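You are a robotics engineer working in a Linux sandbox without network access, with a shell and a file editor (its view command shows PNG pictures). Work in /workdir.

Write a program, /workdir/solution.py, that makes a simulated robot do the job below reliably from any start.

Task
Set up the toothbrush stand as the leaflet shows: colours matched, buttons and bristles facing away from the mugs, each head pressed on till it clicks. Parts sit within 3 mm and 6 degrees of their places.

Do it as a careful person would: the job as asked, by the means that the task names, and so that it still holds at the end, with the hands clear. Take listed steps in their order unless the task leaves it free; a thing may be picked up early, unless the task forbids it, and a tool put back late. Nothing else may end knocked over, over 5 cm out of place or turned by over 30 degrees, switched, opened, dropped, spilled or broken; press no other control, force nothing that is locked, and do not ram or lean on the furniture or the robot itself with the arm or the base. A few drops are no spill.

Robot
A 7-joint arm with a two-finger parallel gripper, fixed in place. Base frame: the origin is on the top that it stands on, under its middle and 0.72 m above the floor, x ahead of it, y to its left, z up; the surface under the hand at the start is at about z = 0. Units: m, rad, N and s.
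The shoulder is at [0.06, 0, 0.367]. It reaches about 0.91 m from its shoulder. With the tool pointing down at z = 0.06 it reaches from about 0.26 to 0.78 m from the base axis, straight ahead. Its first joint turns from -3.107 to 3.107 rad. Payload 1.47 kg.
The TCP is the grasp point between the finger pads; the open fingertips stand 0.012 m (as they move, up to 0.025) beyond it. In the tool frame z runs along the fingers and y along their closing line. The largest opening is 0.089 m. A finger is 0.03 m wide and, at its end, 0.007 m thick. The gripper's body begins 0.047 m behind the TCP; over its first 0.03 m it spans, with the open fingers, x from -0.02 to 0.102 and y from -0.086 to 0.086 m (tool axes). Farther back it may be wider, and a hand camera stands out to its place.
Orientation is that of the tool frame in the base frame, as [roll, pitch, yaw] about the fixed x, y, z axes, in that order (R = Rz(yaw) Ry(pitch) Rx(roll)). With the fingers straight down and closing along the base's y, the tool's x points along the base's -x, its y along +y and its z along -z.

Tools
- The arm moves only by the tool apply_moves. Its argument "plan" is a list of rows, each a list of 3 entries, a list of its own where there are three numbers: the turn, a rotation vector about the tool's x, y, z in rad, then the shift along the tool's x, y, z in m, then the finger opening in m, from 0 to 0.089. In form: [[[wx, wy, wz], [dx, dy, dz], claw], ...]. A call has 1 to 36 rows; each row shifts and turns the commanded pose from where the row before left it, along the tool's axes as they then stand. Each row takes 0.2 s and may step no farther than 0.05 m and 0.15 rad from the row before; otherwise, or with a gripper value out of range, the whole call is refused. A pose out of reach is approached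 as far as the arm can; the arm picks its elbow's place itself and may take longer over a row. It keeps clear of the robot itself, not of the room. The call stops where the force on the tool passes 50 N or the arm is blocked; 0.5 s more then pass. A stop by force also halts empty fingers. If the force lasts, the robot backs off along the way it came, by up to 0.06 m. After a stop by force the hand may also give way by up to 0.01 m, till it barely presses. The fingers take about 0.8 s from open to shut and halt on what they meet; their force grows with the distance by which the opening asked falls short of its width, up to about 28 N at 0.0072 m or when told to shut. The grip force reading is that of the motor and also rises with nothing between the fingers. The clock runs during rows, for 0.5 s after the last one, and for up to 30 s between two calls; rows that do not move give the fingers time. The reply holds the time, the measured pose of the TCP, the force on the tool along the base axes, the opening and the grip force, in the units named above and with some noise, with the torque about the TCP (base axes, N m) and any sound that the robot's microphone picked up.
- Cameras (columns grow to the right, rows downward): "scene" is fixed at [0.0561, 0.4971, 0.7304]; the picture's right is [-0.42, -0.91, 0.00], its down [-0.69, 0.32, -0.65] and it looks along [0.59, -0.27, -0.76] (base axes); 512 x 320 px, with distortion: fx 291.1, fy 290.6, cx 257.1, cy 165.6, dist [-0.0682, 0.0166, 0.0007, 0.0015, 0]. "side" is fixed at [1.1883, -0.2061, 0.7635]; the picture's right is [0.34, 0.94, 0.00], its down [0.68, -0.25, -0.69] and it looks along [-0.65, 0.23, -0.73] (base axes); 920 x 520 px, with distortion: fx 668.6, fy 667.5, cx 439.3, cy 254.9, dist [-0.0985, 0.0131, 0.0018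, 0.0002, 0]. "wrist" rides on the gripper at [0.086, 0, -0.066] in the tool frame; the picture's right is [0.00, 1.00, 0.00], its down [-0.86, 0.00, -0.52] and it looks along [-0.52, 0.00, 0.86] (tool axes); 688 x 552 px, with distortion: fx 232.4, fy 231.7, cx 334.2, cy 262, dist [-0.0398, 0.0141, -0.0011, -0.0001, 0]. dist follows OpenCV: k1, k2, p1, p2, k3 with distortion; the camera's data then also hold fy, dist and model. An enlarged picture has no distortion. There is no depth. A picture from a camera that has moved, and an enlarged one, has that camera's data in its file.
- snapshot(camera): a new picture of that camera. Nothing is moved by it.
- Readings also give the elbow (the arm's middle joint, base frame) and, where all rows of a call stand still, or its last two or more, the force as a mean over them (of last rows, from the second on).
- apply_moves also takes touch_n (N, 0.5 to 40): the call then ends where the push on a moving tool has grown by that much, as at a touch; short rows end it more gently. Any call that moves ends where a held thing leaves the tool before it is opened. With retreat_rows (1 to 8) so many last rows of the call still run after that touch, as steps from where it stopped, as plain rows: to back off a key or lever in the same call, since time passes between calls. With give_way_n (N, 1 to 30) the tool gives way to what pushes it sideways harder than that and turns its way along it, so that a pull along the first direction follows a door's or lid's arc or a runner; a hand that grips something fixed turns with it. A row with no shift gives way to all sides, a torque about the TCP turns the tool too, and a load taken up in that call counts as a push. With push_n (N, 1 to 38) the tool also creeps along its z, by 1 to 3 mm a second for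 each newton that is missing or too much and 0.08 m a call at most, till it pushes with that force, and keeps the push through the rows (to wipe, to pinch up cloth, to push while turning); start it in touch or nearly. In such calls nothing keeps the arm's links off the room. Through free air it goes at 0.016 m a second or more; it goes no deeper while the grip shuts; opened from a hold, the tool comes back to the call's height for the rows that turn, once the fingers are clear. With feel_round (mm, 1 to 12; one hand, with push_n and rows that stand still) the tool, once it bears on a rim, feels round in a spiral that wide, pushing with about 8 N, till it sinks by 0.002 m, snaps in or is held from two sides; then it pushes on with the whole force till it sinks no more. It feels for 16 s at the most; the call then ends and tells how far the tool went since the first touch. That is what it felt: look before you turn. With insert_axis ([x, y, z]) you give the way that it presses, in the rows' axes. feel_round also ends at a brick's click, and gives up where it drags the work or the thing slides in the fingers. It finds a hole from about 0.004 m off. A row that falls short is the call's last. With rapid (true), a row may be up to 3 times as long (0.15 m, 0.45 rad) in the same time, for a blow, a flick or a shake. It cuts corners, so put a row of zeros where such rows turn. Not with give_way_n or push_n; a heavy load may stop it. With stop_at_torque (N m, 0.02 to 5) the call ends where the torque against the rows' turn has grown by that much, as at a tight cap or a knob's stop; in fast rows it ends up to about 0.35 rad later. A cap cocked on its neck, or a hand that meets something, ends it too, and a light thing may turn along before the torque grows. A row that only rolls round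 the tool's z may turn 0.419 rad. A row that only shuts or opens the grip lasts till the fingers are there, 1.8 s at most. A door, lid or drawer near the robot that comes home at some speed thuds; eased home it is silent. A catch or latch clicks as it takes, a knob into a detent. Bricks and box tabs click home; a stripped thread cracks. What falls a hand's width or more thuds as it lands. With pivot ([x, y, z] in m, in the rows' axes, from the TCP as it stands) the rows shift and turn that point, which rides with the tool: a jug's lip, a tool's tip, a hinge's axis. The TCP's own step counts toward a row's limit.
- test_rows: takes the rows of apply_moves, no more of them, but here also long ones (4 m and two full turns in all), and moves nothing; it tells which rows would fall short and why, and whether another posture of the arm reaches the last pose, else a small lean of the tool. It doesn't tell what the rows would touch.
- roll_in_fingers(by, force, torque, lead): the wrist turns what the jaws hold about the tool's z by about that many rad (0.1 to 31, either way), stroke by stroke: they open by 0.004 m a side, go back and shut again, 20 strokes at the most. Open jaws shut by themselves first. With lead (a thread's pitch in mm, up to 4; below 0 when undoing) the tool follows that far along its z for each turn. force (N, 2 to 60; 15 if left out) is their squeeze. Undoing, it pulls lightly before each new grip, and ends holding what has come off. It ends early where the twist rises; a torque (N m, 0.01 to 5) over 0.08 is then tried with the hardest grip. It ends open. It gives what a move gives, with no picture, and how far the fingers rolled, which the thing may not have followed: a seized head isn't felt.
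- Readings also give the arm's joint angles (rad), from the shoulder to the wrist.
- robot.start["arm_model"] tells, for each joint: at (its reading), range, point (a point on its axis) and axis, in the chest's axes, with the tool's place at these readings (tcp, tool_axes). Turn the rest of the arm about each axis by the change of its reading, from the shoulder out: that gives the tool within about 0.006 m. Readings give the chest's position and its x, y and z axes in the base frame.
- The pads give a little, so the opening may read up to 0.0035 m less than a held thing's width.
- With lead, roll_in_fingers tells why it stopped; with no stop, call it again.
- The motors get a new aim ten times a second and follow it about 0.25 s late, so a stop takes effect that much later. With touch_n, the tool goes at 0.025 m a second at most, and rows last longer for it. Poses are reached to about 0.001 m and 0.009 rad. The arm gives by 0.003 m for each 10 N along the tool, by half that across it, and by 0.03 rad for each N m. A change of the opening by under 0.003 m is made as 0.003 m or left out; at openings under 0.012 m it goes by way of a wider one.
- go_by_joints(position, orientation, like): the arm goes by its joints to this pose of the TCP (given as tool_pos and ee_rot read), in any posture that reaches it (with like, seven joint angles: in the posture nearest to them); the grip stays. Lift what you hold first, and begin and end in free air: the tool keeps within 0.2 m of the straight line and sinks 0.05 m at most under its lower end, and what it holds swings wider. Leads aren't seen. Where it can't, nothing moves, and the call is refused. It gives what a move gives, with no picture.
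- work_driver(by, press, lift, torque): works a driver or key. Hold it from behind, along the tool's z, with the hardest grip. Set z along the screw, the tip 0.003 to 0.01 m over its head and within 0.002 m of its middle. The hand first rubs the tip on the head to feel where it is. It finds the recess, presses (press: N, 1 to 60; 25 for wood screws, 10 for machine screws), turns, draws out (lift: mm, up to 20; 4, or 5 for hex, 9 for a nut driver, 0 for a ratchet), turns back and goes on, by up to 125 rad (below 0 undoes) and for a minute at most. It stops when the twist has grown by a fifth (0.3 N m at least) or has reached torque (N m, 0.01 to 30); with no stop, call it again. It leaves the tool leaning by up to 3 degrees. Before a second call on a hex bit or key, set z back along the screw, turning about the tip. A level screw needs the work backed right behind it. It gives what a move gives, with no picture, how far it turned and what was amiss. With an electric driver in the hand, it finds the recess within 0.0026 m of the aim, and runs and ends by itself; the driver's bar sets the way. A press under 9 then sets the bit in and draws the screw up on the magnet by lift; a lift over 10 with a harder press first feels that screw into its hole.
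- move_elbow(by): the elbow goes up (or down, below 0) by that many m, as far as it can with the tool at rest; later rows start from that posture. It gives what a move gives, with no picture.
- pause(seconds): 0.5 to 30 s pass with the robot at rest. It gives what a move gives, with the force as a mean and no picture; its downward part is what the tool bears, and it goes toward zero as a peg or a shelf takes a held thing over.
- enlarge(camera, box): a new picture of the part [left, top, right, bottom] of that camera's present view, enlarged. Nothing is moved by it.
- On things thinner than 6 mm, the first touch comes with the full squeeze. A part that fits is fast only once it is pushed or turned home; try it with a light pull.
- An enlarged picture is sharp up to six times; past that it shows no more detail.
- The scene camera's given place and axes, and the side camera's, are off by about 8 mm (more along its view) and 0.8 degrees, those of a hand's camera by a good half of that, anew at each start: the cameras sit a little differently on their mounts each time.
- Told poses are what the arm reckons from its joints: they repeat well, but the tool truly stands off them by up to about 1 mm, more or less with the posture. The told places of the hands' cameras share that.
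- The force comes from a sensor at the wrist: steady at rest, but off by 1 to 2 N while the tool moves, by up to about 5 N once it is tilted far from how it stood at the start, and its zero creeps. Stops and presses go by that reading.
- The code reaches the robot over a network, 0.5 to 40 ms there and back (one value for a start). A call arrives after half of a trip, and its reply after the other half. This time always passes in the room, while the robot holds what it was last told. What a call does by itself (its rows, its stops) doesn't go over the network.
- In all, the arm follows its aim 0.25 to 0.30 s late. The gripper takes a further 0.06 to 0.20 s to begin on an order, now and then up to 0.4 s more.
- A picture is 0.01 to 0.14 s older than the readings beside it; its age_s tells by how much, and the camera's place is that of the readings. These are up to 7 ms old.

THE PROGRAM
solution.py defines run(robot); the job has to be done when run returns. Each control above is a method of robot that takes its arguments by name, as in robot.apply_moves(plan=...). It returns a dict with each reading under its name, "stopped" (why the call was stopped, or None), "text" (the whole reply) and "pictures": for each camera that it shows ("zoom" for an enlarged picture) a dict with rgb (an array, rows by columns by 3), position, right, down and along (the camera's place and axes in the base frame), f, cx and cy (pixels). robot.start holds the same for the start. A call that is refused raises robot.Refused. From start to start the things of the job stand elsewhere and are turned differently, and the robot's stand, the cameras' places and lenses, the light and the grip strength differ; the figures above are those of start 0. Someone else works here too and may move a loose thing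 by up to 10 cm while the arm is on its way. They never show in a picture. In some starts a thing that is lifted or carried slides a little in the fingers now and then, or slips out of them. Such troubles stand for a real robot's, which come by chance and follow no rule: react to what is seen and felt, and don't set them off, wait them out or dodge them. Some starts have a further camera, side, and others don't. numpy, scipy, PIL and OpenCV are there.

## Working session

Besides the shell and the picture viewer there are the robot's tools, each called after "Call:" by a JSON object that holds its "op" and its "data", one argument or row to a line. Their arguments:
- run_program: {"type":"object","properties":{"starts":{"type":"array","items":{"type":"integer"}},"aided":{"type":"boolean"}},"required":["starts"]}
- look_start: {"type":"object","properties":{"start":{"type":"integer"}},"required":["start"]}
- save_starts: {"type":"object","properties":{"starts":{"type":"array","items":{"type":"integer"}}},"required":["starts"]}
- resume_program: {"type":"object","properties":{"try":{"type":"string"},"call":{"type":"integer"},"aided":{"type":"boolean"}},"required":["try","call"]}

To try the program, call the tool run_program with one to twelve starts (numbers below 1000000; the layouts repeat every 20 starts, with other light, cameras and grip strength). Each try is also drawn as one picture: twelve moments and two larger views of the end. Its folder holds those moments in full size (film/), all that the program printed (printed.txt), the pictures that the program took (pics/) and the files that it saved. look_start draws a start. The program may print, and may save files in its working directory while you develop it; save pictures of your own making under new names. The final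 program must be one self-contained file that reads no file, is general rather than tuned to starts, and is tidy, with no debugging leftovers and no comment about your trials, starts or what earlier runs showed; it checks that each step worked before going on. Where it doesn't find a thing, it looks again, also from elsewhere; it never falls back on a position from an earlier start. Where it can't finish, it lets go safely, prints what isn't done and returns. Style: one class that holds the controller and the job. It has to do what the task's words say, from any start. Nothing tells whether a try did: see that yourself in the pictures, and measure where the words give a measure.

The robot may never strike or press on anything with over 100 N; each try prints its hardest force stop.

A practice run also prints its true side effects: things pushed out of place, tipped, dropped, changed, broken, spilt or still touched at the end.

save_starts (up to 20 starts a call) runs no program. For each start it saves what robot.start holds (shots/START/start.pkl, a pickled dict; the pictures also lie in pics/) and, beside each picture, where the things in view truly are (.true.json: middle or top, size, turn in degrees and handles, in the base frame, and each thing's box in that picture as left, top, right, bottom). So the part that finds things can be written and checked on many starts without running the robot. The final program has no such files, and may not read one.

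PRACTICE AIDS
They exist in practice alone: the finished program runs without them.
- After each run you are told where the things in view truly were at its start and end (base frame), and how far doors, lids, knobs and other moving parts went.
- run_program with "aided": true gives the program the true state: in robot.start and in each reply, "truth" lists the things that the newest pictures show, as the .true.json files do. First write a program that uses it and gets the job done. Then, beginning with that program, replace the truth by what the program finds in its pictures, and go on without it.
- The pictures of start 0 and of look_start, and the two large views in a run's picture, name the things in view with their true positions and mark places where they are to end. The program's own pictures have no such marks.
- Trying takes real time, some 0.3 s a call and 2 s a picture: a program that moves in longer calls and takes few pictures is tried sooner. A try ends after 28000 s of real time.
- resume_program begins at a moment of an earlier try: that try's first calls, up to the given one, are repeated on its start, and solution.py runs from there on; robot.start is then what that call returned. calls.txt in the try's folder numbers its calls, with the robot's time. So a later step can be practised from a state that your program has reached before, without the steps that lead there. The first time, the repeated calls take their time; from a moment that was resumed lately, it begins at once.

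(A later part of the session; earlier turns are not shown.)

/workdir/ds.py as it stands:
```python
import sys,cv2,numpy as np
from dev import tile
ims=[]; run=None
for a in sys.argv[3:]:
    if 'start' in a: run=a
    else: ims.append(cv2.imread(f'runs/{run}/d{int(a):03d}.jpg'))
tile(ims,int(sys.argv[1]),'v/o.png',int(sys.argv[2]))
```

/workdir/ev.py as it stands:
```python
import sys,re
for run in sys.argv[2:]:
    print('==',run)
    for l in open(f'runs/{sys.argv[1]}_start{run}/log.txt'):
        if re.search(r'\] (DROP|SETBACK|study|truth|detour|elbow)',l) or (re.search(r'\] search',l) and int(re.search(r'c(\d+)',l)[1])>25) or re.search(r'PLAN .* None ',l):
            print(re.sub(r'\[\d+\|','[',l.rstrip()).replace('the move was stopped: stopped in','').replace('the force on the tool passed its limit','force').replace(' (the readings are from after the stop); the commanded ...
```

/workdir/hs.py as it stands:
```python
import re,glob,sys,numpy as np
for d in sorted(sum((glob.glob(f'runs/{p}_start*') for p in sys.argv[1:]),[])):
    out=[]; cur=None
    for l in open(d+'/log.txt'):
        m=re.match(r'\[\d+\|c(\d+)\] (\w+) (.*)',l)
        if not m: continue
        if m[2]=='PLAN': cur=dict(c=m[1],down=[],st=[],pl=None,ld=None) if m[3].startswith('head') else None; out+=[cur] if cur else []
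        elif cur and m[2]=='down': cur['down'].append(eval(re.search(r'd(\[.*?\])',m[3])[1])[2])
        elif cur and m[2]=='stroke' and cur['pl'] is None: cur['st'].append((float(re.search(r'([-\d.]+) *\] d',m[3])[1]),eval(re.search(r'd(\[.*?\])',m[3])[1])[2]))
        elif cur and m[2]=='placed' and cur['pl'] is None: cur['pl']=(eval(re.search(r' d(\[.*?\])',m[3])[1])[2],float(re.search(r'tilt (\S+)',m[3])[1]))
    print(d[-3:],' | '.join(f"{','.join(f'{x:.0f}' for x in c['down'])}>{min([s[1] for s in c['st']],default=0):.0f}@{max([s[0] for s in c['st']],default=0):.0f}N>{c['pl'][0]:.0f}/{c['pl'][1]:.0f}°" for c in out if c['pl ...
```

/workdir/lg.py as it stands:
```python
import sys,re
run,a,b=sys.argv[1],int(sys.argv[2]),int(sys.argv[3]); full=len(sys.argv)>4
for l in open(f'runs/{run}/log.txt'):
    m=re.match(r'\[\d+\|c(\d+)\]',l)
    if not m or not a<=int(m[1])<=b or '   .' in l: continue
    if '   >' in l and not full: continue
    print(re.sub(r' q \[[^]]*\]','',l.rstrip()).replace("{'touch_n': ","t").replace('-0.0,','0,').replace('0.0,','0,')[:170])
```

```bash
cd /workdir && python3 lg.py 016_start415 397 514 f | cut -c1-160
```

```text
[671|c397] placed head [1.5, 1.38, 1.34] (497.9,-104.0,157.1) yaw 136.1 tilt 0.4 d[-0.2, -0.2, -0.4] r[0.2, -0.3, 1.5]
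[671|c397] RESULT head green
[671|c397] PLAN head blue 1.7 lean -0.4 heading 30 (596.8,-204.7,157.1) yaw 134.7 tilt 0.1
[678|c398]   > 26  [0.7896, -0.25, 0.1339] F [-0.6, -0.6, -0.5] w 0.03 0.1  stops so far: 1, the hardest at 50 N
[680|c400]   > 2  [0.7901, -0.2496, 0.1341] F [-0.1, -0.8, -0.6] w 0.03 0.1  stops so far: 1, the hardest at 50 N
[680|c401] sight head 1.39 (798.7,-248.3,8.0) yaw 154.6 tilt 0.0 d[1.1, 0.2, -0.0] r[0, 0, -2.4]
[681|c402]   > 2  [0.7923, -0.2489, 0.1338] F [0.2, -0.4, -0.3] w 0.03 0.0  stops so far: 1, the hardest at 50 N
[686|c403]   > 25 t5} [0.7918, -0.2492, 0.0424] F [-0.7, -1.0, -0.2] w 0.03 0.1  stops so far: 1, the hardest at 50 N
[686|c404] sight head 1.55 (799.2,-248.7,8.0) yaw 154.6 tilt 0.0 d[0.5, -0.4, -0.0] r[0, 0, -0.0]
[688|c405]   > 3  [0.7915, -0.2484, 0.042] F [-0.6, 1.6, -0.5] w 0.0135 27.4  stops so far: 1, the hardest at 50 N
[690|c406]   > 7  [0.7922, -0.2485, 0.0774] F [0.1, -0.6, -0.7] w 0.0135 27.8  stops so far: 1, the hardest at 50 N
[690|c407] load head 1.42 1.42 (800.2,-249.0,44.1) yaw 154.9 tilt 0.4 change d[0.5, 0.1, -0.5] r[0.5, 0.4, -0.2]
[694|c408]   > 19  [0.5885, -0.2015, 0.2545] F [0, -1.0, -0.6] w 0.0135 27.5  stops so far: 1, the hardest at 50 N
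[694|c409] load head 1.38 1.38 (596.2,-204.8,221.0) yaw 134.8 tilt 0.3 change d[0.4, 0, 0.3] r[0, 0, -0.2]
[697|c410]   > 8  [0.5889, -0.2013, 0.215] F [0.2, -0.5, -0.3] w 0.0135 27.9  stops so far: 1, the hardest at 50 N
[697|c411] seat blue handle 1.12 (595.8,-204.3,25.8) yaw 134.3 tilt 0.1 change d[0.7, -0.8, -0.2] r[0, 0, -0.1]
[697|c412] load head 1.41 1.41 (595.1,-204.3,177.0) yaw 135.0 tilt 1.4 change d[-3.0, -0.3, 3.7] r[0.5, 1.6, -0.6]
[698|c413]   > 3  [0.5908, -0.2018, 0.2188] F [-0.2, -0.6, -1.1] w 0.0135 28.0  stops so far: 1, the hardest at 50 N
[700|c414]   > 7 t4} [0.5906, -0.2018, 0.2128] F [-0.3, -0.6, -0.8] w 0.0135 27.8  stops so far: 1, the hardest at 50 N
[700|c414] entry d[-0.1, -0.3, -2.2] r[-0.1, 0.2, -0.1]
[704|c415]   > 21 t6} [0.5908, -0.2015, 0.2047] F [-0.2, -0.6, 1.8] w 0.0135 28.0 stopped in row 14: TOUCH stops so far: 1, the hardest at 50 N
[704|c415] down d[0.1, 0, 8.7] r[-0.1, 0.2, -0.1]
[704|c416] load head 1.38 1.38 (597.4,-205.2,164.8) yaw 134.8 tilt 2.1 change d[1.0, 0.5, 2.2] r[-0.3, 2.2, -0.4]
[705|c417]   > 2 t20} [0.5906, -0.2014, 0.2049] F [0.5, -0.8, 2.6] w 0.0135 28.2  stops so far: 1, the hardest at 50 N
[705|c417] stroke [0.5 0.2 3.2] d[0, -0.2, 6.9] r[0.2, -0.3, 0.1]
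[706|c418]   > 3  [0.59, -0.2011, 0.2041] F [0.1, -0.6, -0.7] w 0.0369 0.1  stops so far: 1, the hardest at 50 N
[709|c419]   > 10  [0.5903, -0.2013, 0.2902] F [-0.1, -0.9, -0.2] w 0.0369 0.1  stops so far: 1, the hardest at 50 N
[709|c420] placed head [0.51, 0.51, 0.46, 0.58] (593.8,-203.4,158.8) yaw -113.7 tilt 1.1 d[-2.1, 0.8, 1.0] r[0.7, 1.1, 111.7]
[713|c421]   > 16  [0.5953, -0.211, 0.2842] F [-0.3, 0, -0.9] w 0.0309 0.2  stops so far: 1, the hardest at 50 N
[718|c422]   > 24 t5} [0.5959, -0.21, 0.1922] F [-0.6, -0.4, -0.4] w 0.0309 0.1  stops so far: 1, the hardest at 50 N
[718|c423] sight head 0.38 (594.1,-203.4,158.7) yaw -113.7 tilt 2.1 d[0.2, 0, -0.1] r[-0.1, 1.0, -0.0]
[720|c424]   > 3  [0.5958, -0.2101, 0.1922] F [-0.9, -0.4, -0.4] w 0.0135 27.7  stops so far: 1, the hardest at 50 N
[721|c425]   > 3 t20} [0.5968, -0.21, 0.1911] F [-0.8, -0.1, 2.5] w 0.0135 28.0  stops so far: 1, the hardest at 50 N
[721|c425] stroke [-0.8  0.9  3.1] d[1.0, 0.1, -1.1] r[0, -0.1, -0.0]
[722|c426]   > 3 t20} [0.5964, -0.21, 0.1903] F [-0.3, 0.2, 5.5] w 0.0135 28.5  stops so far: 1, the hardest at 50 N
[722|c426] stroke [-0.3  1.2  6.1] d[0.6, 0.1, -1.9] r[0, -0.2, 0.0]
[724|c427]   > 3 t20} [0.5963, -0.2108, 0.1896] F [-0.3, 0.3, 8.0] w 0.0135 28.0  stops so far: 1, the hardest at 50 N
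[724|c427] stroke [-0.3  1.3  8.6] d[0.5, -0.7, -2.6] r[0.2, 0.1, 0.0]
[725|c428]   > 3 t20} [0.5964, -0.21, 0.189] F [-0.2, -0.1, 10.3] w 0.0135 27.9  stops so far: 1, the hardest at 50 N
[725|c428] stroke [-0.2  0.9 10.9] d[0.6, 0.1, -3.2] r[0.1, 0, -0.0]
[728|c429]   > 16  [0.5876, -0.2021, 0.187] F [2.1, -0.5, 4.4] w 0.0135 28.1  stops so far: 1, the hardest at 50 N
[730|c430]   > 3 t20} [0.5868, -0.2025, 0.1873] F [4.2, -0.9, 1.1] w 0.0135 28.1  stops so far: 1, the hardest at 50 N
[730|c430] stroke [4.2 0.1 1.7] d[-0.1, 0.3, -4.9] r[-0.1, -0.3, 0.3]
[731|c431]   > 2 t20} [0.587, -0.2026, 0.1874] F [4.6, -1.2, 0.2] w 0.0135 28.2  stops so far: 1, the hardest at 50 N
[731|c431] stroke [ 4.6 -0.2  0.8] d[0.1, 0.2, -4.8] r[0.1, -0.1, -0.2]
[733|c432]   > 3  [0.587, -0.2025, 0.1874] F [-0.3, -0.9, -0.4] w 0.0405 0.0  stops so far: 1, the hardest at 50 N
[735|c433]   > 11  [0.5859, -0.203, 0.2762] F [0.2, -0.4, -0.6] w 0.0405 0.0  stops so far: 1, the hardest at 50 N
[735|c434] placed head [0.57, 0.25, 0.36, 0.84] (593.2,-203.2,159.4) yaw -114.8 tilt 5.4 d[-2.7, 1.0, 1.7] r[6.3, 0.1, 110.4]
[739|c435]   > 15  [0.5971, -0.2128, 0.2853] F [-0.9, -0.3, -0.5] w 0.0303 0.1  stops so far: 1, the hardest at 50 N
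[745|c436]   > 25 t5} [0.5957, -0.2119, 0.1922] F [-0.6, -0.5, -0.4] w 0.0303 0.0  stops so far: 1, the hardest at 50 N
[745|c437] sight head 0.45 (593.9,-203.4,159.7) yaw -114.8 tilt 7.3 d[0.7, -0.2, 0.3] r[1.0, 1.6, 0.0]
[747|c438]   > 3  [0.5956, -0.2119, 0.1921] F [-0.4, -0.2, -0.4] w 0.0144 27.3  stops so far: 1, the hardest at 50 N
[748|c439]   > 3 t20} [0.5964, -0.2123, 0.1918] F [-0.5, 0.1, 2.5] w 0.0144 28.3  stops so far: 1, the hardest at 50 N
[748|c439] stroke [-0.5  1.1  3.1] d[0.8, -0.4, -0.3] r[0.1, -0.1, 0.0]
[749|c440]   > 3 t20} [0.5965, -0.2127, 0.1899] F [-0.5, 0.1, 4.4] w 0.0144 27.7  stops so far: 1, the hardest at 50 N
[749|c440] stroke [-0.5  1.1  5. ] d[0.9, -0.8, -2.2] r[-0.2, -0.1, 0.0]
[750|c441]   > 3 t20} [0.5965, -0.2117, 0.189] F [0.8, -0.8, 5.1] w 0.0144 27.7  stops so far: 1, the hardest at 50 N
[750|c441] stroke [0.8 0.2 5.7] d[0.9, 0.2, -3.1] r[-0.1, 0.1, -0.1]
[752|c442]   > 3 t20} [0.5963, -0.2117, 0.1887] F [0.8, -0.4, 9.2] w 0.0144 28.1  stops so far: 1, the hardest at 50 N
[752|c442] stroke [0.8 0.6 9.8] d[0.7, 0.2, -3.4] r[0.1, 0, -0.1]
[753|c443]   > 3 t20} [0.5964, -0.212, 0.1884] F [0.3, 0.4, 12.6] w 0.0144 27.7  stops so far: 1, the hardest at 50 N
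[753|c443] stroke [ 0.3  1.4 13.2] d[0.8, -0.1, -3.7] r[0.1, -0.3, -0.0]
[756|c444]   > 16  [0.583, -0.2035, 0.1871] F [0, -0.6, 8.1] w 0.0144 28.0  stops so far: 1, the hardest at 50 N
[758|c445]   > 4 t20} [0.5824, -0.2028, 0.1874] F [-0.3, -1.1, 3.4] w 0.0144 28.2  stops so far: 1, the hardest at 50 N
[758|c445] stroke [-0.3 -0.1  4. ] d[-1.8, -0.3, -4.7] r[-0.1, 0.2, -0.3]
[759|c446]   > 3 t20} [0.5834, -0.2026, 0.1874] F [-0.7, -1.8, 2.7] w 0.0144 28.0  stops so far: 1, the hardest at 50 N
[759|c446] stroke [-0.7 -0.8  3.3] d[-0.8, -0.1, -4.7] r[0, 0.5, 0.1]
[760|c447]   > 2 t20} [0.5842, -0.2024, 0.1874] F [-0.6, -2.1, 2.2] w 0.0144 28.2  stops so far: 1, the hardest at 50 N
[760|c447] stroke [-0.6 -1.1  2.8] d[0, 0.1, -4.7] r[0.1, 0, -0.1]
[762|c448]   > 3  [0.5844, -0.2012, 0.1854] F [-0.2, -0.8, -0.7] w 0.0372 0.1  stops so far: 1, the hardest at 50 N
[764|c449]   > 11  [0.5843, -0.2016, 0.2812] F [0.1, -0.8, -0.3] w 0.0372 0.1  stops so far: 1, the hardest at 50 N
[764|c450] placed head [0.57, 0.55, 0.38, 0.44] (594.3,-203.1,158.6) yaw 134.7 tilt 2.0 d[-1.6, 1.1, 0.8] r[-0.4, 1.9, 0.0]
[769|c451]   > 15  [0.5958, -0.2038, 0.2812] F [-0.1, -0.2, -0.4] w 0.0 21.0  stops so far: 1, the hardest at 50 N
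[771|c452]   > 5  [0.5958, -0.2046, 0.2647] F [-0.6, -0.6, -0.2] w 0.0 21.1  stops so far: 1, the hardest at 50 N
[772|c453]   > 10 t3} [0.5965, -0.2046, 0.2637] F [-0.5, -0.2, 0.4] w 0.0 20.7 stopped in row 5: TOUCH stops so far: 1, the hardest at 50 N
[773|c454]   > 3 t20} [0.5956, -0.2046, 0.2636] F [-0.4, -0.4, 3.1] w 0.0 21.4  stops so far: 1, the hardest at 50 N
[773|c454] stroke [-0.3 -0.2  3.5] d[-0.3, -0.4, 4.6] r[-0.1, 0.3, 0.0]
[774|c455]   > 3 t20} [0.5968, -0.2043, 0.263] F [-0.4, -0.5, 6.4] w 0.0 22.4  stops so far: 1, the hardest at 50 N
[774|c455] stroke [-0.3 -0.3  6.8] d[0.9, -0.1, 4.0] r[-0.2, -0.3, 0.0]
[776|c456]   > 3 t20} [0.5969, -0.2042, 0.2629] F [-0.2, -0.9, 8.9] w 0.0 21.9  stops so far: 1, the hardest at 50 N
[776|c456] stroke [-0.1 -0.7  9.3] d[1.0, 0, 3.9] r[-0.1, -0.5, 0.0]
[777|c457]   > 3 t20} [0.5968, -0.2042, 0.2626] F [-0.1, -1.0, 11.6] w 0.0 21.9  stops so far: 1, the hardest at 50 N
[777|c457] stroke [ 0.  -0.8 12. ] d[0.9, 0, 3.6] r[0.1, -0.1, 0.0]
[778|c458]   > 3 t20} [0.5967, -0.2048, 0.262] F [-0.2, -0.7, 13.4] w 0.0 22.1  stops so far: 1, the hardest at 50 N
[778|c458] stroke [-0.1 -0.5 13.8] d[0.8, -0.6, 3.0] r[0.1, -0.2, 0.0]
[779|c459]   > 3 t20} [0.5964, -0.2043, 0.2615] F [-0.2, -0.4, 16.4] w 0.0 22.2  stops so far: 1, the hardest at 50 N
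[779|c459] stroke [-0.1 -0.2 16.8] d[0.5, -0.1, 2.5] r[-0.2, 0.1, 0.0]
[780|c460]   > 3 t20} [0.5954, -0.2046, 0.2577] F [-0.2, -0.6, 14.4] w 0.0 21.7  stops so far: 1, the hardest at 50 N
[780|c460] stroke [-0.1 -0.4 14.8] d[-0.5, -0.4, -1.3] r[-0.2, 0.1, 0.0]
[782|c461]   > 3 t20} [0.596, -0.2039, 0.2577] F [-0.2, -0.8, 16.7] w 0.0 22.2  stops so far: 1, the hardest at 50 N
[782|c461] stroke [-0.1 -0.6 17.1] d[0.1, 0.3, -1.3] r[-0.1, -0.5, 0.0]
[783|c462]   > 3 t20} [0.5974, -0.2051, 0.2574] F [-0.5, 0, 20.0] w 0.0 21.7  stops so far: 1, the hardest at 50 N
[783|c462] stroke [-0.4  0.2 20.4] d[1.5, -0.9, -1.6] r[0.1, -0.1, 0.0]
[784|c463]   > 3 t20} [0.5969, -0.2044, 0.2574] F [-0.1, -0.5, 22.7] w 0.0 21.9  stops so far: 1, the hardest at 50 N
[784|c463] stroke [ 0.  -0.3 23.1] d[1.0, -0.2, -1.6] r[0, -0.1, 0.0]
[785|c464]   > 3 t20} [0.5964, -0.2047, 0.2574] F [-0.2, -0.2, 25.4] w 0.0 22.2  stops so far: 1, the hardest at 50 N
[785|c464] stroke [-0.1  0.  25.8] d[0.5, -0.5, -1.6] r[-0.1, -0.3, 0.1]
[786|c465]   > 3 t20} [0.5961, -0.2043, 0.2574] F [0.2, -0.4, 28.8] w 0.0 22.6  stops so far: 1, the hardest at 50 N
[786|c465] stroke [ 0.3 -0.2 29.2] d[0.2, -0.1, -1.6] r[-0.1, -0.3, -0.5]
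[787|c466]   > 3 t20} [0.5972, -0.2042, 0.2573] F [-0.4, -0.3, 31.5] w 0.0 21.5  stops so far: 1, the hardest at 50 N
[787|c466] stroke [-0.3 -0.1 31.9] d[1.3, 0, -1.7] r[-0.1, 0, 0.0]
[789|c467]   > 3 t20} [0.5973, -0.2044, 0.2572] F [-0.1, -0.5, 35.0] w 0.0 22.2  stops so far: 1, the hardest at 50 N
[789|c467] stroke [ 0.  -0.3 35.4] d[1.4, -0.2, -1.8] r[0, -0.1, 0.0]
[790|c468]   > 3 t20} [0.5964, -0.2045, 0.2572] F [-0.1, -0.2, 37.5] w 0.0 22.3  stops so far: 1, the hardest at 50 N
[790|c468] stroke [ 0.   0.  37.9] d[0.5, -0.3, -1.8] r[0, -0.3, 0.0]
[791|c469]   > 3 t20} [0.5965, -0.2047, 0.2572] F [-0.4, -0.1, 39.8] w 0.0 22.0  stops so far: 1, the hardest at 50 N
[791|c469] stroke [-0.3  0.1 40.2] d[0.6, -0.5, -1.8] r[0.1, -0.2, 0.0]
[792|c470]   > 3 t20} [0.5975, -0.2047, 0.2571] F [-0.1, 0, 43.3] w 0.0 22.2  stops so far: 1, the hardest at 50 N
[792|c470] stroke [ 0.   0.2 43.7] d[1.6, -0.5, -1.9] r[-0.2, 0.1, 0.1]
[794|c471]   > 4 t20} [0.5941, -0.2039, 0.2573] F [0.4, -1.1, 38.8] w 0.0 21.8  stops so far: 1, the hardest at 50 N
[794|c471] stroke [ 0.5 -0.9 39.2] d[-1.8, 0.3, -1.7] r[0, -0.1, 0.1]
[795|c472]   > 4 t20} [0.5945, -0.2038, 0.2574] F [0.8, -1.0, 33.4] w 0.0 22.3  stops so far: 1, the hardest at 50 N
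[795|c472] stroke [ 0.9 -0.8 33.8] d[-1.4, 0.4, -1.6] r[0.2, 0.5, -0.4]
[796|c473]   > 4 t20} [0.5946, -0.2037, 0.2576] F [0.8, -1.0, 28.1] w 0.0 22.3  stops so far: 1, the hardest at 50 N
[796|c473] stroke [ 0.9 -0.8 28.5] d[-1.3, 0.5, -1.4] r[0, 0.3, 0.0]
[798|c474]   > 4 t20} [0.5957, -0.2038, 0.2573] F [0.1, -0.5, 24.7] w 0.0 22.2  stops so far: 1, the hardest at 50 N
[798|c474] stroke [ 0.2 -0.3 25.1] d[-0.2, 0.4, -1.7] r[0.1, 0.5, 0.1]
[799|c475]   > 4 t20} [0.5944, -0.2036, 0.2575] F [0.1, -0.6, 19.6] w 0.0 21.9  stops so far: 1, the hardest at 50 N
[799|c475] stroke [ 0.2 -0.4 20. ] d[-1.5, 0.6, -1.5] r[0.1, 0.2, 0.1]
[800|c476]   > 4 t20} [0.5945, -0.2034, 0.2577] F [-0.2, -1.2, 14.6] w 0.0 21.9  stops so far: 1, the hardest at 50 N
[800|c476] stroke [-0.1 -1.  15. ] d[-1.4, 0.8, -1.3] r[0.2, 0.3, -0.4]
[802|c477]   > 4 t20} [0.595, -0.2037, 0.2577] F [0.3, -0.7, 10.5] w 0.0 22.2  stops so far: 1, the hardest at 50 N
[802|c477] stroke [ 0.4 -0.5 10.9] d[-0.9, 0.5, -1.3] r[0, 0.4, 0.1]
[803|c478]   > 4 t20} [0.5946, -0.2034, 0.2579] F [0.1, -0.5, 5.2] w 0.0 21.7  stops so far: 1, the hardest at 50 N
[803|c478] stroke [ 0.2 -0.3  5.6] d[-1.3, 0.8, -1.1] r[0.1, -0.1, 0.2]
[804|c479]   > 3 t20} [0.5952, -0.2038, 0.258] F [-0.2, -0.2, 2.7] w 0.0 22.4  stops so far: 1, the hardest at 50 N
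[804|c479] stroke [-0.1  0.   3.1] d[-0.7, 0.4, -1.0] r[0, 0.3, -0.1]
[805|c480]   > 2 t20} [0.5955, -0.2038, 0.258] F [-0.1, -0.2, 2.6] w 0.0 22.0  stops so far: 1, the hardest at 50 N
[805|c480] stroke [0. 0. 3.] d[-0.4, 0.4, -1.0] r[0, 0.1, -0.1]
[807|c481]   > 4  [0.5952, -0.2046, 0.2661] F [-0.2, -0.2, -0.3] w 0.0 21.1  stops so far: 1, the hardest at 50 N
[808|c482]   > 2  [0.5946, -0.2045, 0.2811] F [-0.3, -0.3, -0.4] w 0.0399 0.0  stops so far: 1, the hardest at 50 N
[808|c483] placed head [0.8, 0.76, 0.68, 1.37] (595.3,-203.4,156.9) yaw -97.2 tilt 0.8 d[-0.6, 0.8, -0.9] r[-0.2, -0.9, 128.2]
[810|c484]   > 10  [0.5982, -0.2106, 0.2825] F [-0.4, 0.2, -0.3] w 0.03 0.0  stops so far: 1, the hardest at 50 N
[816|c485]   > 25 t5} [0.5971, -0.2109, 0.1912] F [-0.8, -0.2, -0.2] w 0.03 0.0  stops so far: 1, the hardest at 50 N
[816|c486] sight head 1.45 (595.6,-202.8,156.8) yaw -97.2 tilt 0.6 d[0.4, 0.7, -0.0] r[-0.2, 1.0, 0.0]
[817|c487]   > 3  [0.5991, -0.21, 0.1902] F [-1.0, -0.5, -0.2] w 0.03 0.1  stops so far: 1, the hardest at 50 N
[819|c488]   > 3  [0.5991, -0.21, 0.1899] F [-1.1, -0.1, -0.1] w 0.0135 28.0  stops so far: 1, the hardest at 50 N
[820|c489]   > 3 t20} [0.5994, -0.2101, 0.1897] F [-1.8, 0, 3.1] w 0.0135 28.0  stops so far: 1, the hardest at 50 N
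[820|c489] stroke [-1.7  0.2  3.5] d[0.3, -0.1, -0.2] r[0.1, 0, 0.0]
[821|c490]   > 3 t20} [0.5996, -0.21, 0.1896] F [-2.2, -0.3, 6.3] w 0.0135 27.7  stops so far: 1, the hardest at 50 N
[821|c490] stroke [-2.1 -0.1  6.7] d[0.5, 0, -0.3] r[0, 0, 0.0]
[822|c491]   > 3 t20} [0.5998, -0.2105, 0.1895] F [-2.2, 0.4, 9.6] w 0.0135 28.1  stops so far: 1, the hardest at 50 N
[822|c491] stroke [-2.1  0.6 10. ] d[0.7, -0.5, -0.4] r[0.1, -0.2, 0.0]
[827|c492]   > 21  [0.5887, -0.2009, 0.1894] F [-1.5, -0.1, 8.2] w 0.0135 28.1  stops so far: 1, the hardest at 50 N
[829|c493]   > 4 t20} [0.587, -0.2004, 0.1895] F [0, -0.3, 3.2] w 0.0135 27.5  stops so far: 1, the hardest at 50 N
[829|c493] stroke [ 0.1 -0.1  3.6] d[-0.8, 0.6, -0.4] r[0.2, 0.1, -0.4]
[830|c494]   > 2 t20} [0.5877, -0.2004, 0.1896] F [-0.8, 0.1, 4.4] w 0.0135 27.7  stops so far: 1, the hardest at 50 N
[830|c494] stroke [-0.7  0.3  4.8] d[-0.1, 0.6, -0.3] r[-0.1, 0.2, 0.1]
[832|c495]   > 3  [0.5877, -0.2002, 0.1897] F [-0.1, -0.6, -0.1] w 0.0396 0.2  stops so far: 1, the hardest at 50 N
[834|c496]   > 11  [0.5863, -0.2009, 0.28] F [-0.1, -0.3, -0.2] w 0.0396 0.1  stops so far: 1, the hardest at 50 N
[834|c497] placed head [1.16, 1.12, 1.07] (595.6,-203.0,157.7) yaw 139.4 tilt 0.4 d[-0.3, 1.2, -0.1] r[0.3, -0.3, 4.8]
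[836|c498]   > 2  [0.5891, -0.2014, 0.2832] F [-0.2, -0.2, 0.0] w 0.0309 0.1  stops so far: 1, the hardest at 50 N
[841|c499]   > 25 t5} [0.5884, -0.2014, 0.1916] F [0, -0.4, -0.2] w 0.0309 0.0  stops so far: 1, the hardest at 50 N
[841|c500] sight head 1.44 (596.0,-203.2,157.6) yaw 139.4 tilt 0.5 d[0.4, -0.1, -0.0] r[0, -0.1, -0.0]
[843|c501]   > 3  [0.5884, -0.2013, 0.1915] F [-0.2, -0.4, -0.1] w 0.0141 28.2  stops so far: 1, the hardest at 50 N
[844|c502]   > 3 t20} [0.5888, -0.2015, 0.1912] F [-0.6, 0, 3.0] w 0.0141 28.1  stops so far: 1, the hardest at 50 N
[844|c502] stroke [-0.5  0.2  3.4] d[0.4, -0.2, -0.3] r[0, -0.1, 0.0]
[845|c503]   > 3 t20} [0.5893, -0.2014, 0.1911] F [-1.1, -0.3, 5.7] w 0.0141 28.7  stops so far: 1, the hardest at 50 N
[845|c503] stroke [-1.  -0.1  6.1] d[0.9, -0.1, -0.4] r[-0.1, -0.3, -0.1]
[846|c504]   > 3 t20} [0.5898, -0.2016, 0.1911] F [-1.1, -0.1, 9.7] w 0.0141 27.8  stops so far: 1, the hardest at 50 N
[846|c504] stroke [-1.   0.1 10.1] d[1.4, -0.3, -0.4] r[-0.1, -0.1, 0.4]
[848|c505]   > 6  [0.589, -0.2006, 0.1906] F [-0.3, -0.4, 7.7] w 0.0135 28.2  stops so far: 1, the hardest at 50 N
[849|c506]   > 4 t20} [0.5876, -0.2007, 0.1912] F [0.7, -0.4, 3.4] w 0.0135 27.8  stops so far: 1, the hardest at 50 N
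[849|c506] stroke [ 0.8 -0.2  3.8] d[-1.0, 0, -0.3] r[0.1, 0, -0.0]
[850|c507]   > 2 t20} [0.5878, -0.2008, 0.1912] F [0.3, -0.3, 3.6] w 0.0135 27.7  stops so far: 1, the hardest at 50 N
[850|c507] stroke [ 0.4 -0.1  4. ] d[-0.8, -0.1, -0.3] r[0.1, 0.1, -0.0]
[852|c508]   > 3  [0.5867, -0.2007, 0.1881] F [-0.3, -0.7, -0.3] w 0.0375 0.2  stops so far: 1, the hardest at 50 N
[855|c509]   > 11  [0.5866, -0.2003, 0.2839] F [0, -1.0, 0.0] w 0.0375 0.0  stops so far: 1, the hardest at 50 N
[855|c509] PLAN head blue 0.0 lean -0.0 heading 90 (595.9,-204.2,157.8) yaw 134.7 tilt 0.1
[859|c510]   > 15  [0.5953, -0.2037, 0.2839] F [0, -0.1, -0.3] w 0.0309 0.0  stops so far: 1, the hardest at 50 N
[860|c512]   > 2  [0.595, -0.2038, 0.2791] F [-0.6, -0.5, 0.1] w 0.0309 0.0  stops so far: 1, the hardest at 50 N
[860|c513] sight head 1.43 (596.3,-203.3,156.6) yaw 137.9 tilt 0.3 d[1.2, -0.1, -0.7] r[-0.3, 0.5, 3.2]
[860|c514] placed head [1.46, 1.39, 1.35] (596.4,-203.3,156.9) yaw 137.8 tilt 0.3 d[0.5, 1.0, -0.9] r[0.1, 0.3, 3.2]
[860|c514] RESULT head blue
[860|c514] PLAN head pink 0.3 lean 0.1 heading 60 (546.9,-155.3,157.5) yaw 134.7 tilt 0.1
```

```bash
cd /workdir && python3 ds.py 4 480 016_start415 416 420 423 434 437 450 483 497
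```

```text
(no output)
```

View /workdir/v/o.png

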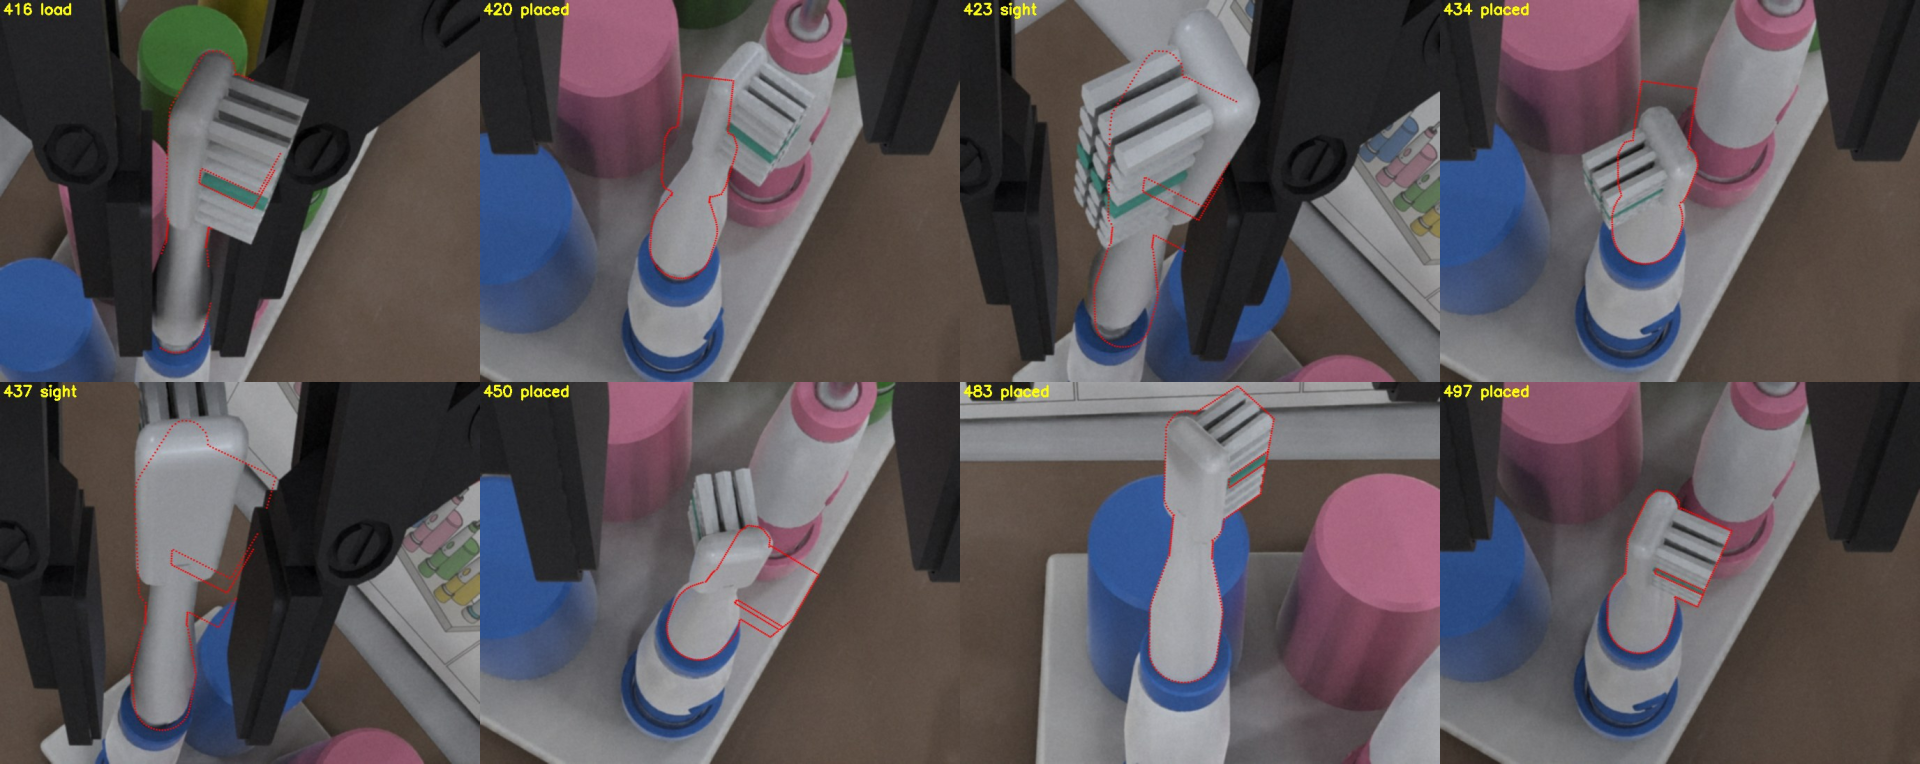

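```bash
cd /workdir && python3 hs.py 013 014 015 016; grep -h "placed head" runs/01[3456]_start*/log.txt | sed -E 's/.*placed head \[([^]]*)\].*/\1/' | awk -F, '{m=0; for(i=1;i<=NF;i++) if($i+0>m) m=$i+0; printf "%.1f\n", m}' | sort | uniq -c
```

```text
100 20,20,14>7@10N>3/0° | 13>6@8N>4/0° | 12>6@6N>3/1° | 11>5@10N>3/0°
102 10>5@8N>3/1° | 10>4@8N>3/2° | 20,21,15>7@13N>3/0° | 10>7@6N>7/0°
201 12>5@8N>6/1° | 20,19,13>7@9N>7/1° | 19,12>6@7N>6/0° | 12>4@11N>3/0°
203 14>6@12N>6/1° | 10>7@1N>8/1° | 13>6@9N>6/1° | 11>7@3N>4/0°
204 12>7@10N>4/0° | 10>6@4N>6/0° | 12>5@8N>6/0°
205 18,13>7@9N>4/0° | 12>7@5N>3/0° | 12>6@8N>4/0° | 13>6@10N>4/0°
206 13>7@5N>6/0° | 10>6@3N>6/2° | 12>6@6N>7/0° | 11>6@7N>6/0°
207 13>7@7N>7/0° | 13>6@6N>3/0° | 13>6@8N>6/2° | 11>6@8N>6/1°
208 12>7@6N>7/1° | 9>4@6N>4/2° | 13>7@8N>7/0° | 9>5@3N>6/1°
209 13>7@10N>7/0° | 11>6@6N>4/1° | 12>5@7N>2/0° | 12>4@11N>3/0°
210 12>6@10N>4/0° | 17,12>5@8N>6/2° | 13>5@10N>3/0° | 12>5@11N>6/0°
212 18,10>6@3N>7/1° | 11>6@4N>5/0° | 13>6@12N>6/1° | 11>5@10N>4/0°
218 5>6@0N>6/0° | 9>4@5N>5/1° | 12>6@11N>4/0° | 14>6@13N>3/0°
300 
302 
305 
307 11>7@5N>6/0° | 10>7@3N>4/0° | 12>5@10N>2/0° | 12>5@11N>3/0°
311 12>5@11N>6/1° | 13>7@8N>7/0° | 12>5@10N>5/0° | 12>5@11N>6/1°
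313 11>5@6N>5/0° | 11>5@8N>5/1° | 13>7@9N>3/0° | 12>6@9N>6/2°
314 11>5@8N>4/1° | 11>5@8N>4/0° | 12>6@7N>3/0°
315 12>6@6N>6/0° | 12>7@6N>8/1° | 12>6@11N>6/0° | 12>5@10N>4/0°
317 
319 
402 10>7@0N>4/1° | 13>5@12N>3/0° | 13>6@10N>6/0° | 11>5@9N>6/1°
403 16>15@17N>10/8° | 8>7@7N>0/4°
404 12>7@6N>8/1° | 9>7@0N>4/1° | 13>6@10N>6/1° | 12>5@12N>3/0°
411 15>14@19N>0/3° | 13>6@11N>6/0° | 13>7@7N>7/1° | 16>15@18N>1/3° | 12>5@11N>3/0°
412 12>6@7N>7/1° | 12>5@11N>3/0° | 10>3@9N>4/1° | 12>5@8N>4/0°
413 12>5@12N>3/0° | 12>6@7N>4/0° | 13>5@13N>3/0° | 12>5@8N>3/0°
414 
415 12>6@6N>3/0° | 11>4@8N>3/0° | 9>7@3N>1/1° | 10>6@6N>6/2°
416 13>6@10N>7/1° | 12>6@8N>4/0° | 12>6@7N>6/1° | 12>5@10N>4/0°
417 12>5@10N>6/1° | 11>5@7N>6/2° | 13>6@10N>6/0° | 12>4@12N>6/0°
418 11>6@6N>6/0° | 11>3@12N>1/0° | 11>5@5N>6/2° | 12>5@10N>4/0°
419 11>7@4N>7/0° | 12>5@9N>6/1° | 13>5@10N>4/1° | 12>7@6N>8/1°
      1 0.2
      1 0.3
      4 0.6
      2 0.8
      3 0.9
      3 1.0
     20 1.1
     21 1.2
     18 1.3
     37 1.4
     34 1.5
     72 1.6
     46 1.7
```

```bash
cd /workdir && python3 ev.py 016 411 403 414 418 413 416 417 419 404 402 412| cut -c1-200
```

```text
== 411
[c331] SETBACK the head did not stay in its place
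[c348] search head None 1.38 (488.4,277.2,14.0) yaw -93.6 tilt 90.6
[c356] study head 1.54 (488.7,276.3,16.1) yaw -91.4 tilt 91.6 lowest 0.007731714398302966
[c356] PLAN head None 4.8 lean -1.1 heading 168 (590.0,140.0,8.0) yaw -76.4 tilt 0.0
[c514] SETBACK the head did not stay in its place
[c531] search head None 1.53 (635.2,-20.8,15.1) yaw -50.1 tilt 91.2
[c539] study head 1.65 (634.4,-22.0,15.9) yaw -50.6 tilt 91.9 lowest 0.007140068259778818
== 403
[c358] SETBACK the head did not stay in its place
[c375] search head None 0.75 None
[c404] SETBACK the head is not where it was
[c406] SETBACK  row 8: force at 50 N
[c408] SETBACK  row 4: the arm was blocked (forearm on something outside); the commanded pose is now the measured one
[c410] SETBACK  row 4: the arm was blocked (forearm on something outside); the commanded pose is now the measured one
[c412] SETBACK  row 4: the arm was blocked (forearm on something outside); the commanded pose is now the measured one
[c414] SETBACK  row 4: the arm was blocked (forearm on something outside); the commanded pose is now the measured one
== 414
[c35] search pink handle None 0.75 None
[c35] search head None 0.75 None
[c35] search head None 0.75 None
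[c35] search head None 0.75 None
[c71] search pink handle None 1.27 (188.3,129.6,8.0) yaw 151.2 tilt 0.0
[c71] search head None 0.75 None
[c71] search head None 0.75 None
[c71] search head None 0.75 None
[c71] search head None 0.75 None
[c81] SETBACK the pink mug slipped out of the fingers
[c99] search pink mug None 0.92 (498.1,-89.3,41.7) yaw -5.6 tilt 120.5
[c107] study pink mug 0.73 (495.9,-90.1,33.4) yaw -0.3 tilt 126.8 lowest -0.028084370101668005
[c107] search head None 0.82 (680.4,-55.7,8.0) yaw 148.3 tilt 0.0
[c107] search head None 0.75 None
[c107] search head None 0.75 None
[c107] search head None 0.75 None
[c143] search head None 0.82 (680.3,-55.4,8.0) yaw 148.8 tilt 0.0
[c143] search head None 0.9 (637.6,-13.2,8.0) yaw 118.8 tilt 0.0
[c143] search head None 0.75 None
[c143] search head None 0.75 None
[c185] SETBACK the tube did not stay in its place
[c203] search tube cup 0.75 (330.0,51.3,25.6) yaw 134.5 tilt 0.5
[c203] search head None 1.05 (603.6,-434.9,6.8) yaw 1.8 tilt 82.9
[c212] study head 0.35 (600.2,-432.4,4.9) yaw 20.9 tilt 88.1 lowest -0.005091501236292649
[c212] search head None 0.75 (603.6,-434.9,6.8) yaw 1.8 tilt 82.9
[c221] study head 0.3 (600.7,-433.6,-2.0) yaw 19.1 tilt 75.0 lowest -0.008810169285082077
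[c221] search head None 0.75 None
[c221] search head None 0.75 None
[c225] SETBACK the tube is not where it was
[c243] search tube None 0.75 None
[c243] search head None 0.75 None
[c243] search head None 0.75 None
[c243] search head None 0.75 None
[c243] search head None 0.75 None
[c280] search tube None 0.75 None
[c280] search head None 0.75 None
[c280] search head None 0.75 None
[c280] search head None 0.75 None
[c280] search head None 0.75 None
[c317] search tube None 0.75 None
[c317] search head None 0.75 None
[c317] search head None 0.75 None
[c317] search head None 0.75 None
[c317] search head None 0.75 None
[c466] search pink mug None 1.49 (571.0,-212.9,36.7) yaw 26.2 tilt 93.3
[c474] study pink mug 1.9 (569.7,-213.3,36.5) yaw 25.9 tilt 93.2 lowest 0.008162971333301124
[c474] search tube None 0.75 None
[c474] search head None 0.75 None
[c474] search head None 0.75 None
[c474] search head None 0.75 None
[c474] search head None 0.75 None
[c474] PLAN pink mug None 0.9 lean -1.2 heading 134 (557.5,-250.3,36.4) yaw 70.9 tilt 93.2
[c493] PLAN pink mug None 0.9 lean -1.1 heading 134 (680.0,-130.0,8.0) yaw 116.0 tilt 0.0
[c504] elbow 0.05032294754737021
[c512] detour
[c512] SETBACK no clear way for the hand
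[c570] SETBACK  row 3: force at 57 N
[c587] search tube None 0.75 None
[c587] search head None 0.75 None
[c587] search head None 0.75 None
[c587] search head None 0.75 None
[c587] search head None 0.75 None
== 418
[c160] SETBACK the tube does not go in
[c181] search tube None 1.72 (394.8,333.3,8.0) yaw 14.3 tilt 0.0
[c288] elbow 0.05023246214383659
[c294] SETBACK the blue ring is not where it was
[c311] search blue ring None 1.96 (581.7,368.6,8.0) yaw -0.0 tilt 0.0
== 413
[c52] SETBACK the green mug slipped out of the fingers
[c70] search green mug None 0.75 None
[c106] search green mug None 0.75 None
[c142] search green mug None 0.75 None
[c180] search green mug None 0.75 None
[c574] search green mug None 0.75 None
== 416
== 417
[c117] elbow 0.098286777291819
== 419
[c52] SETBACK the pink mug slipped out of the fingers
[c70] search pink mug None 1.8 (550.0,-233.1,8.0) yaw -0.0 tilt 0.0
== 404
== 402
[c86] SETBACK the yellow mug is not where it was
[c103] search yellow mug None 1.96 (234.8,-522.9,8.0) yaw -0.0 tilt 0.0
== 412
```

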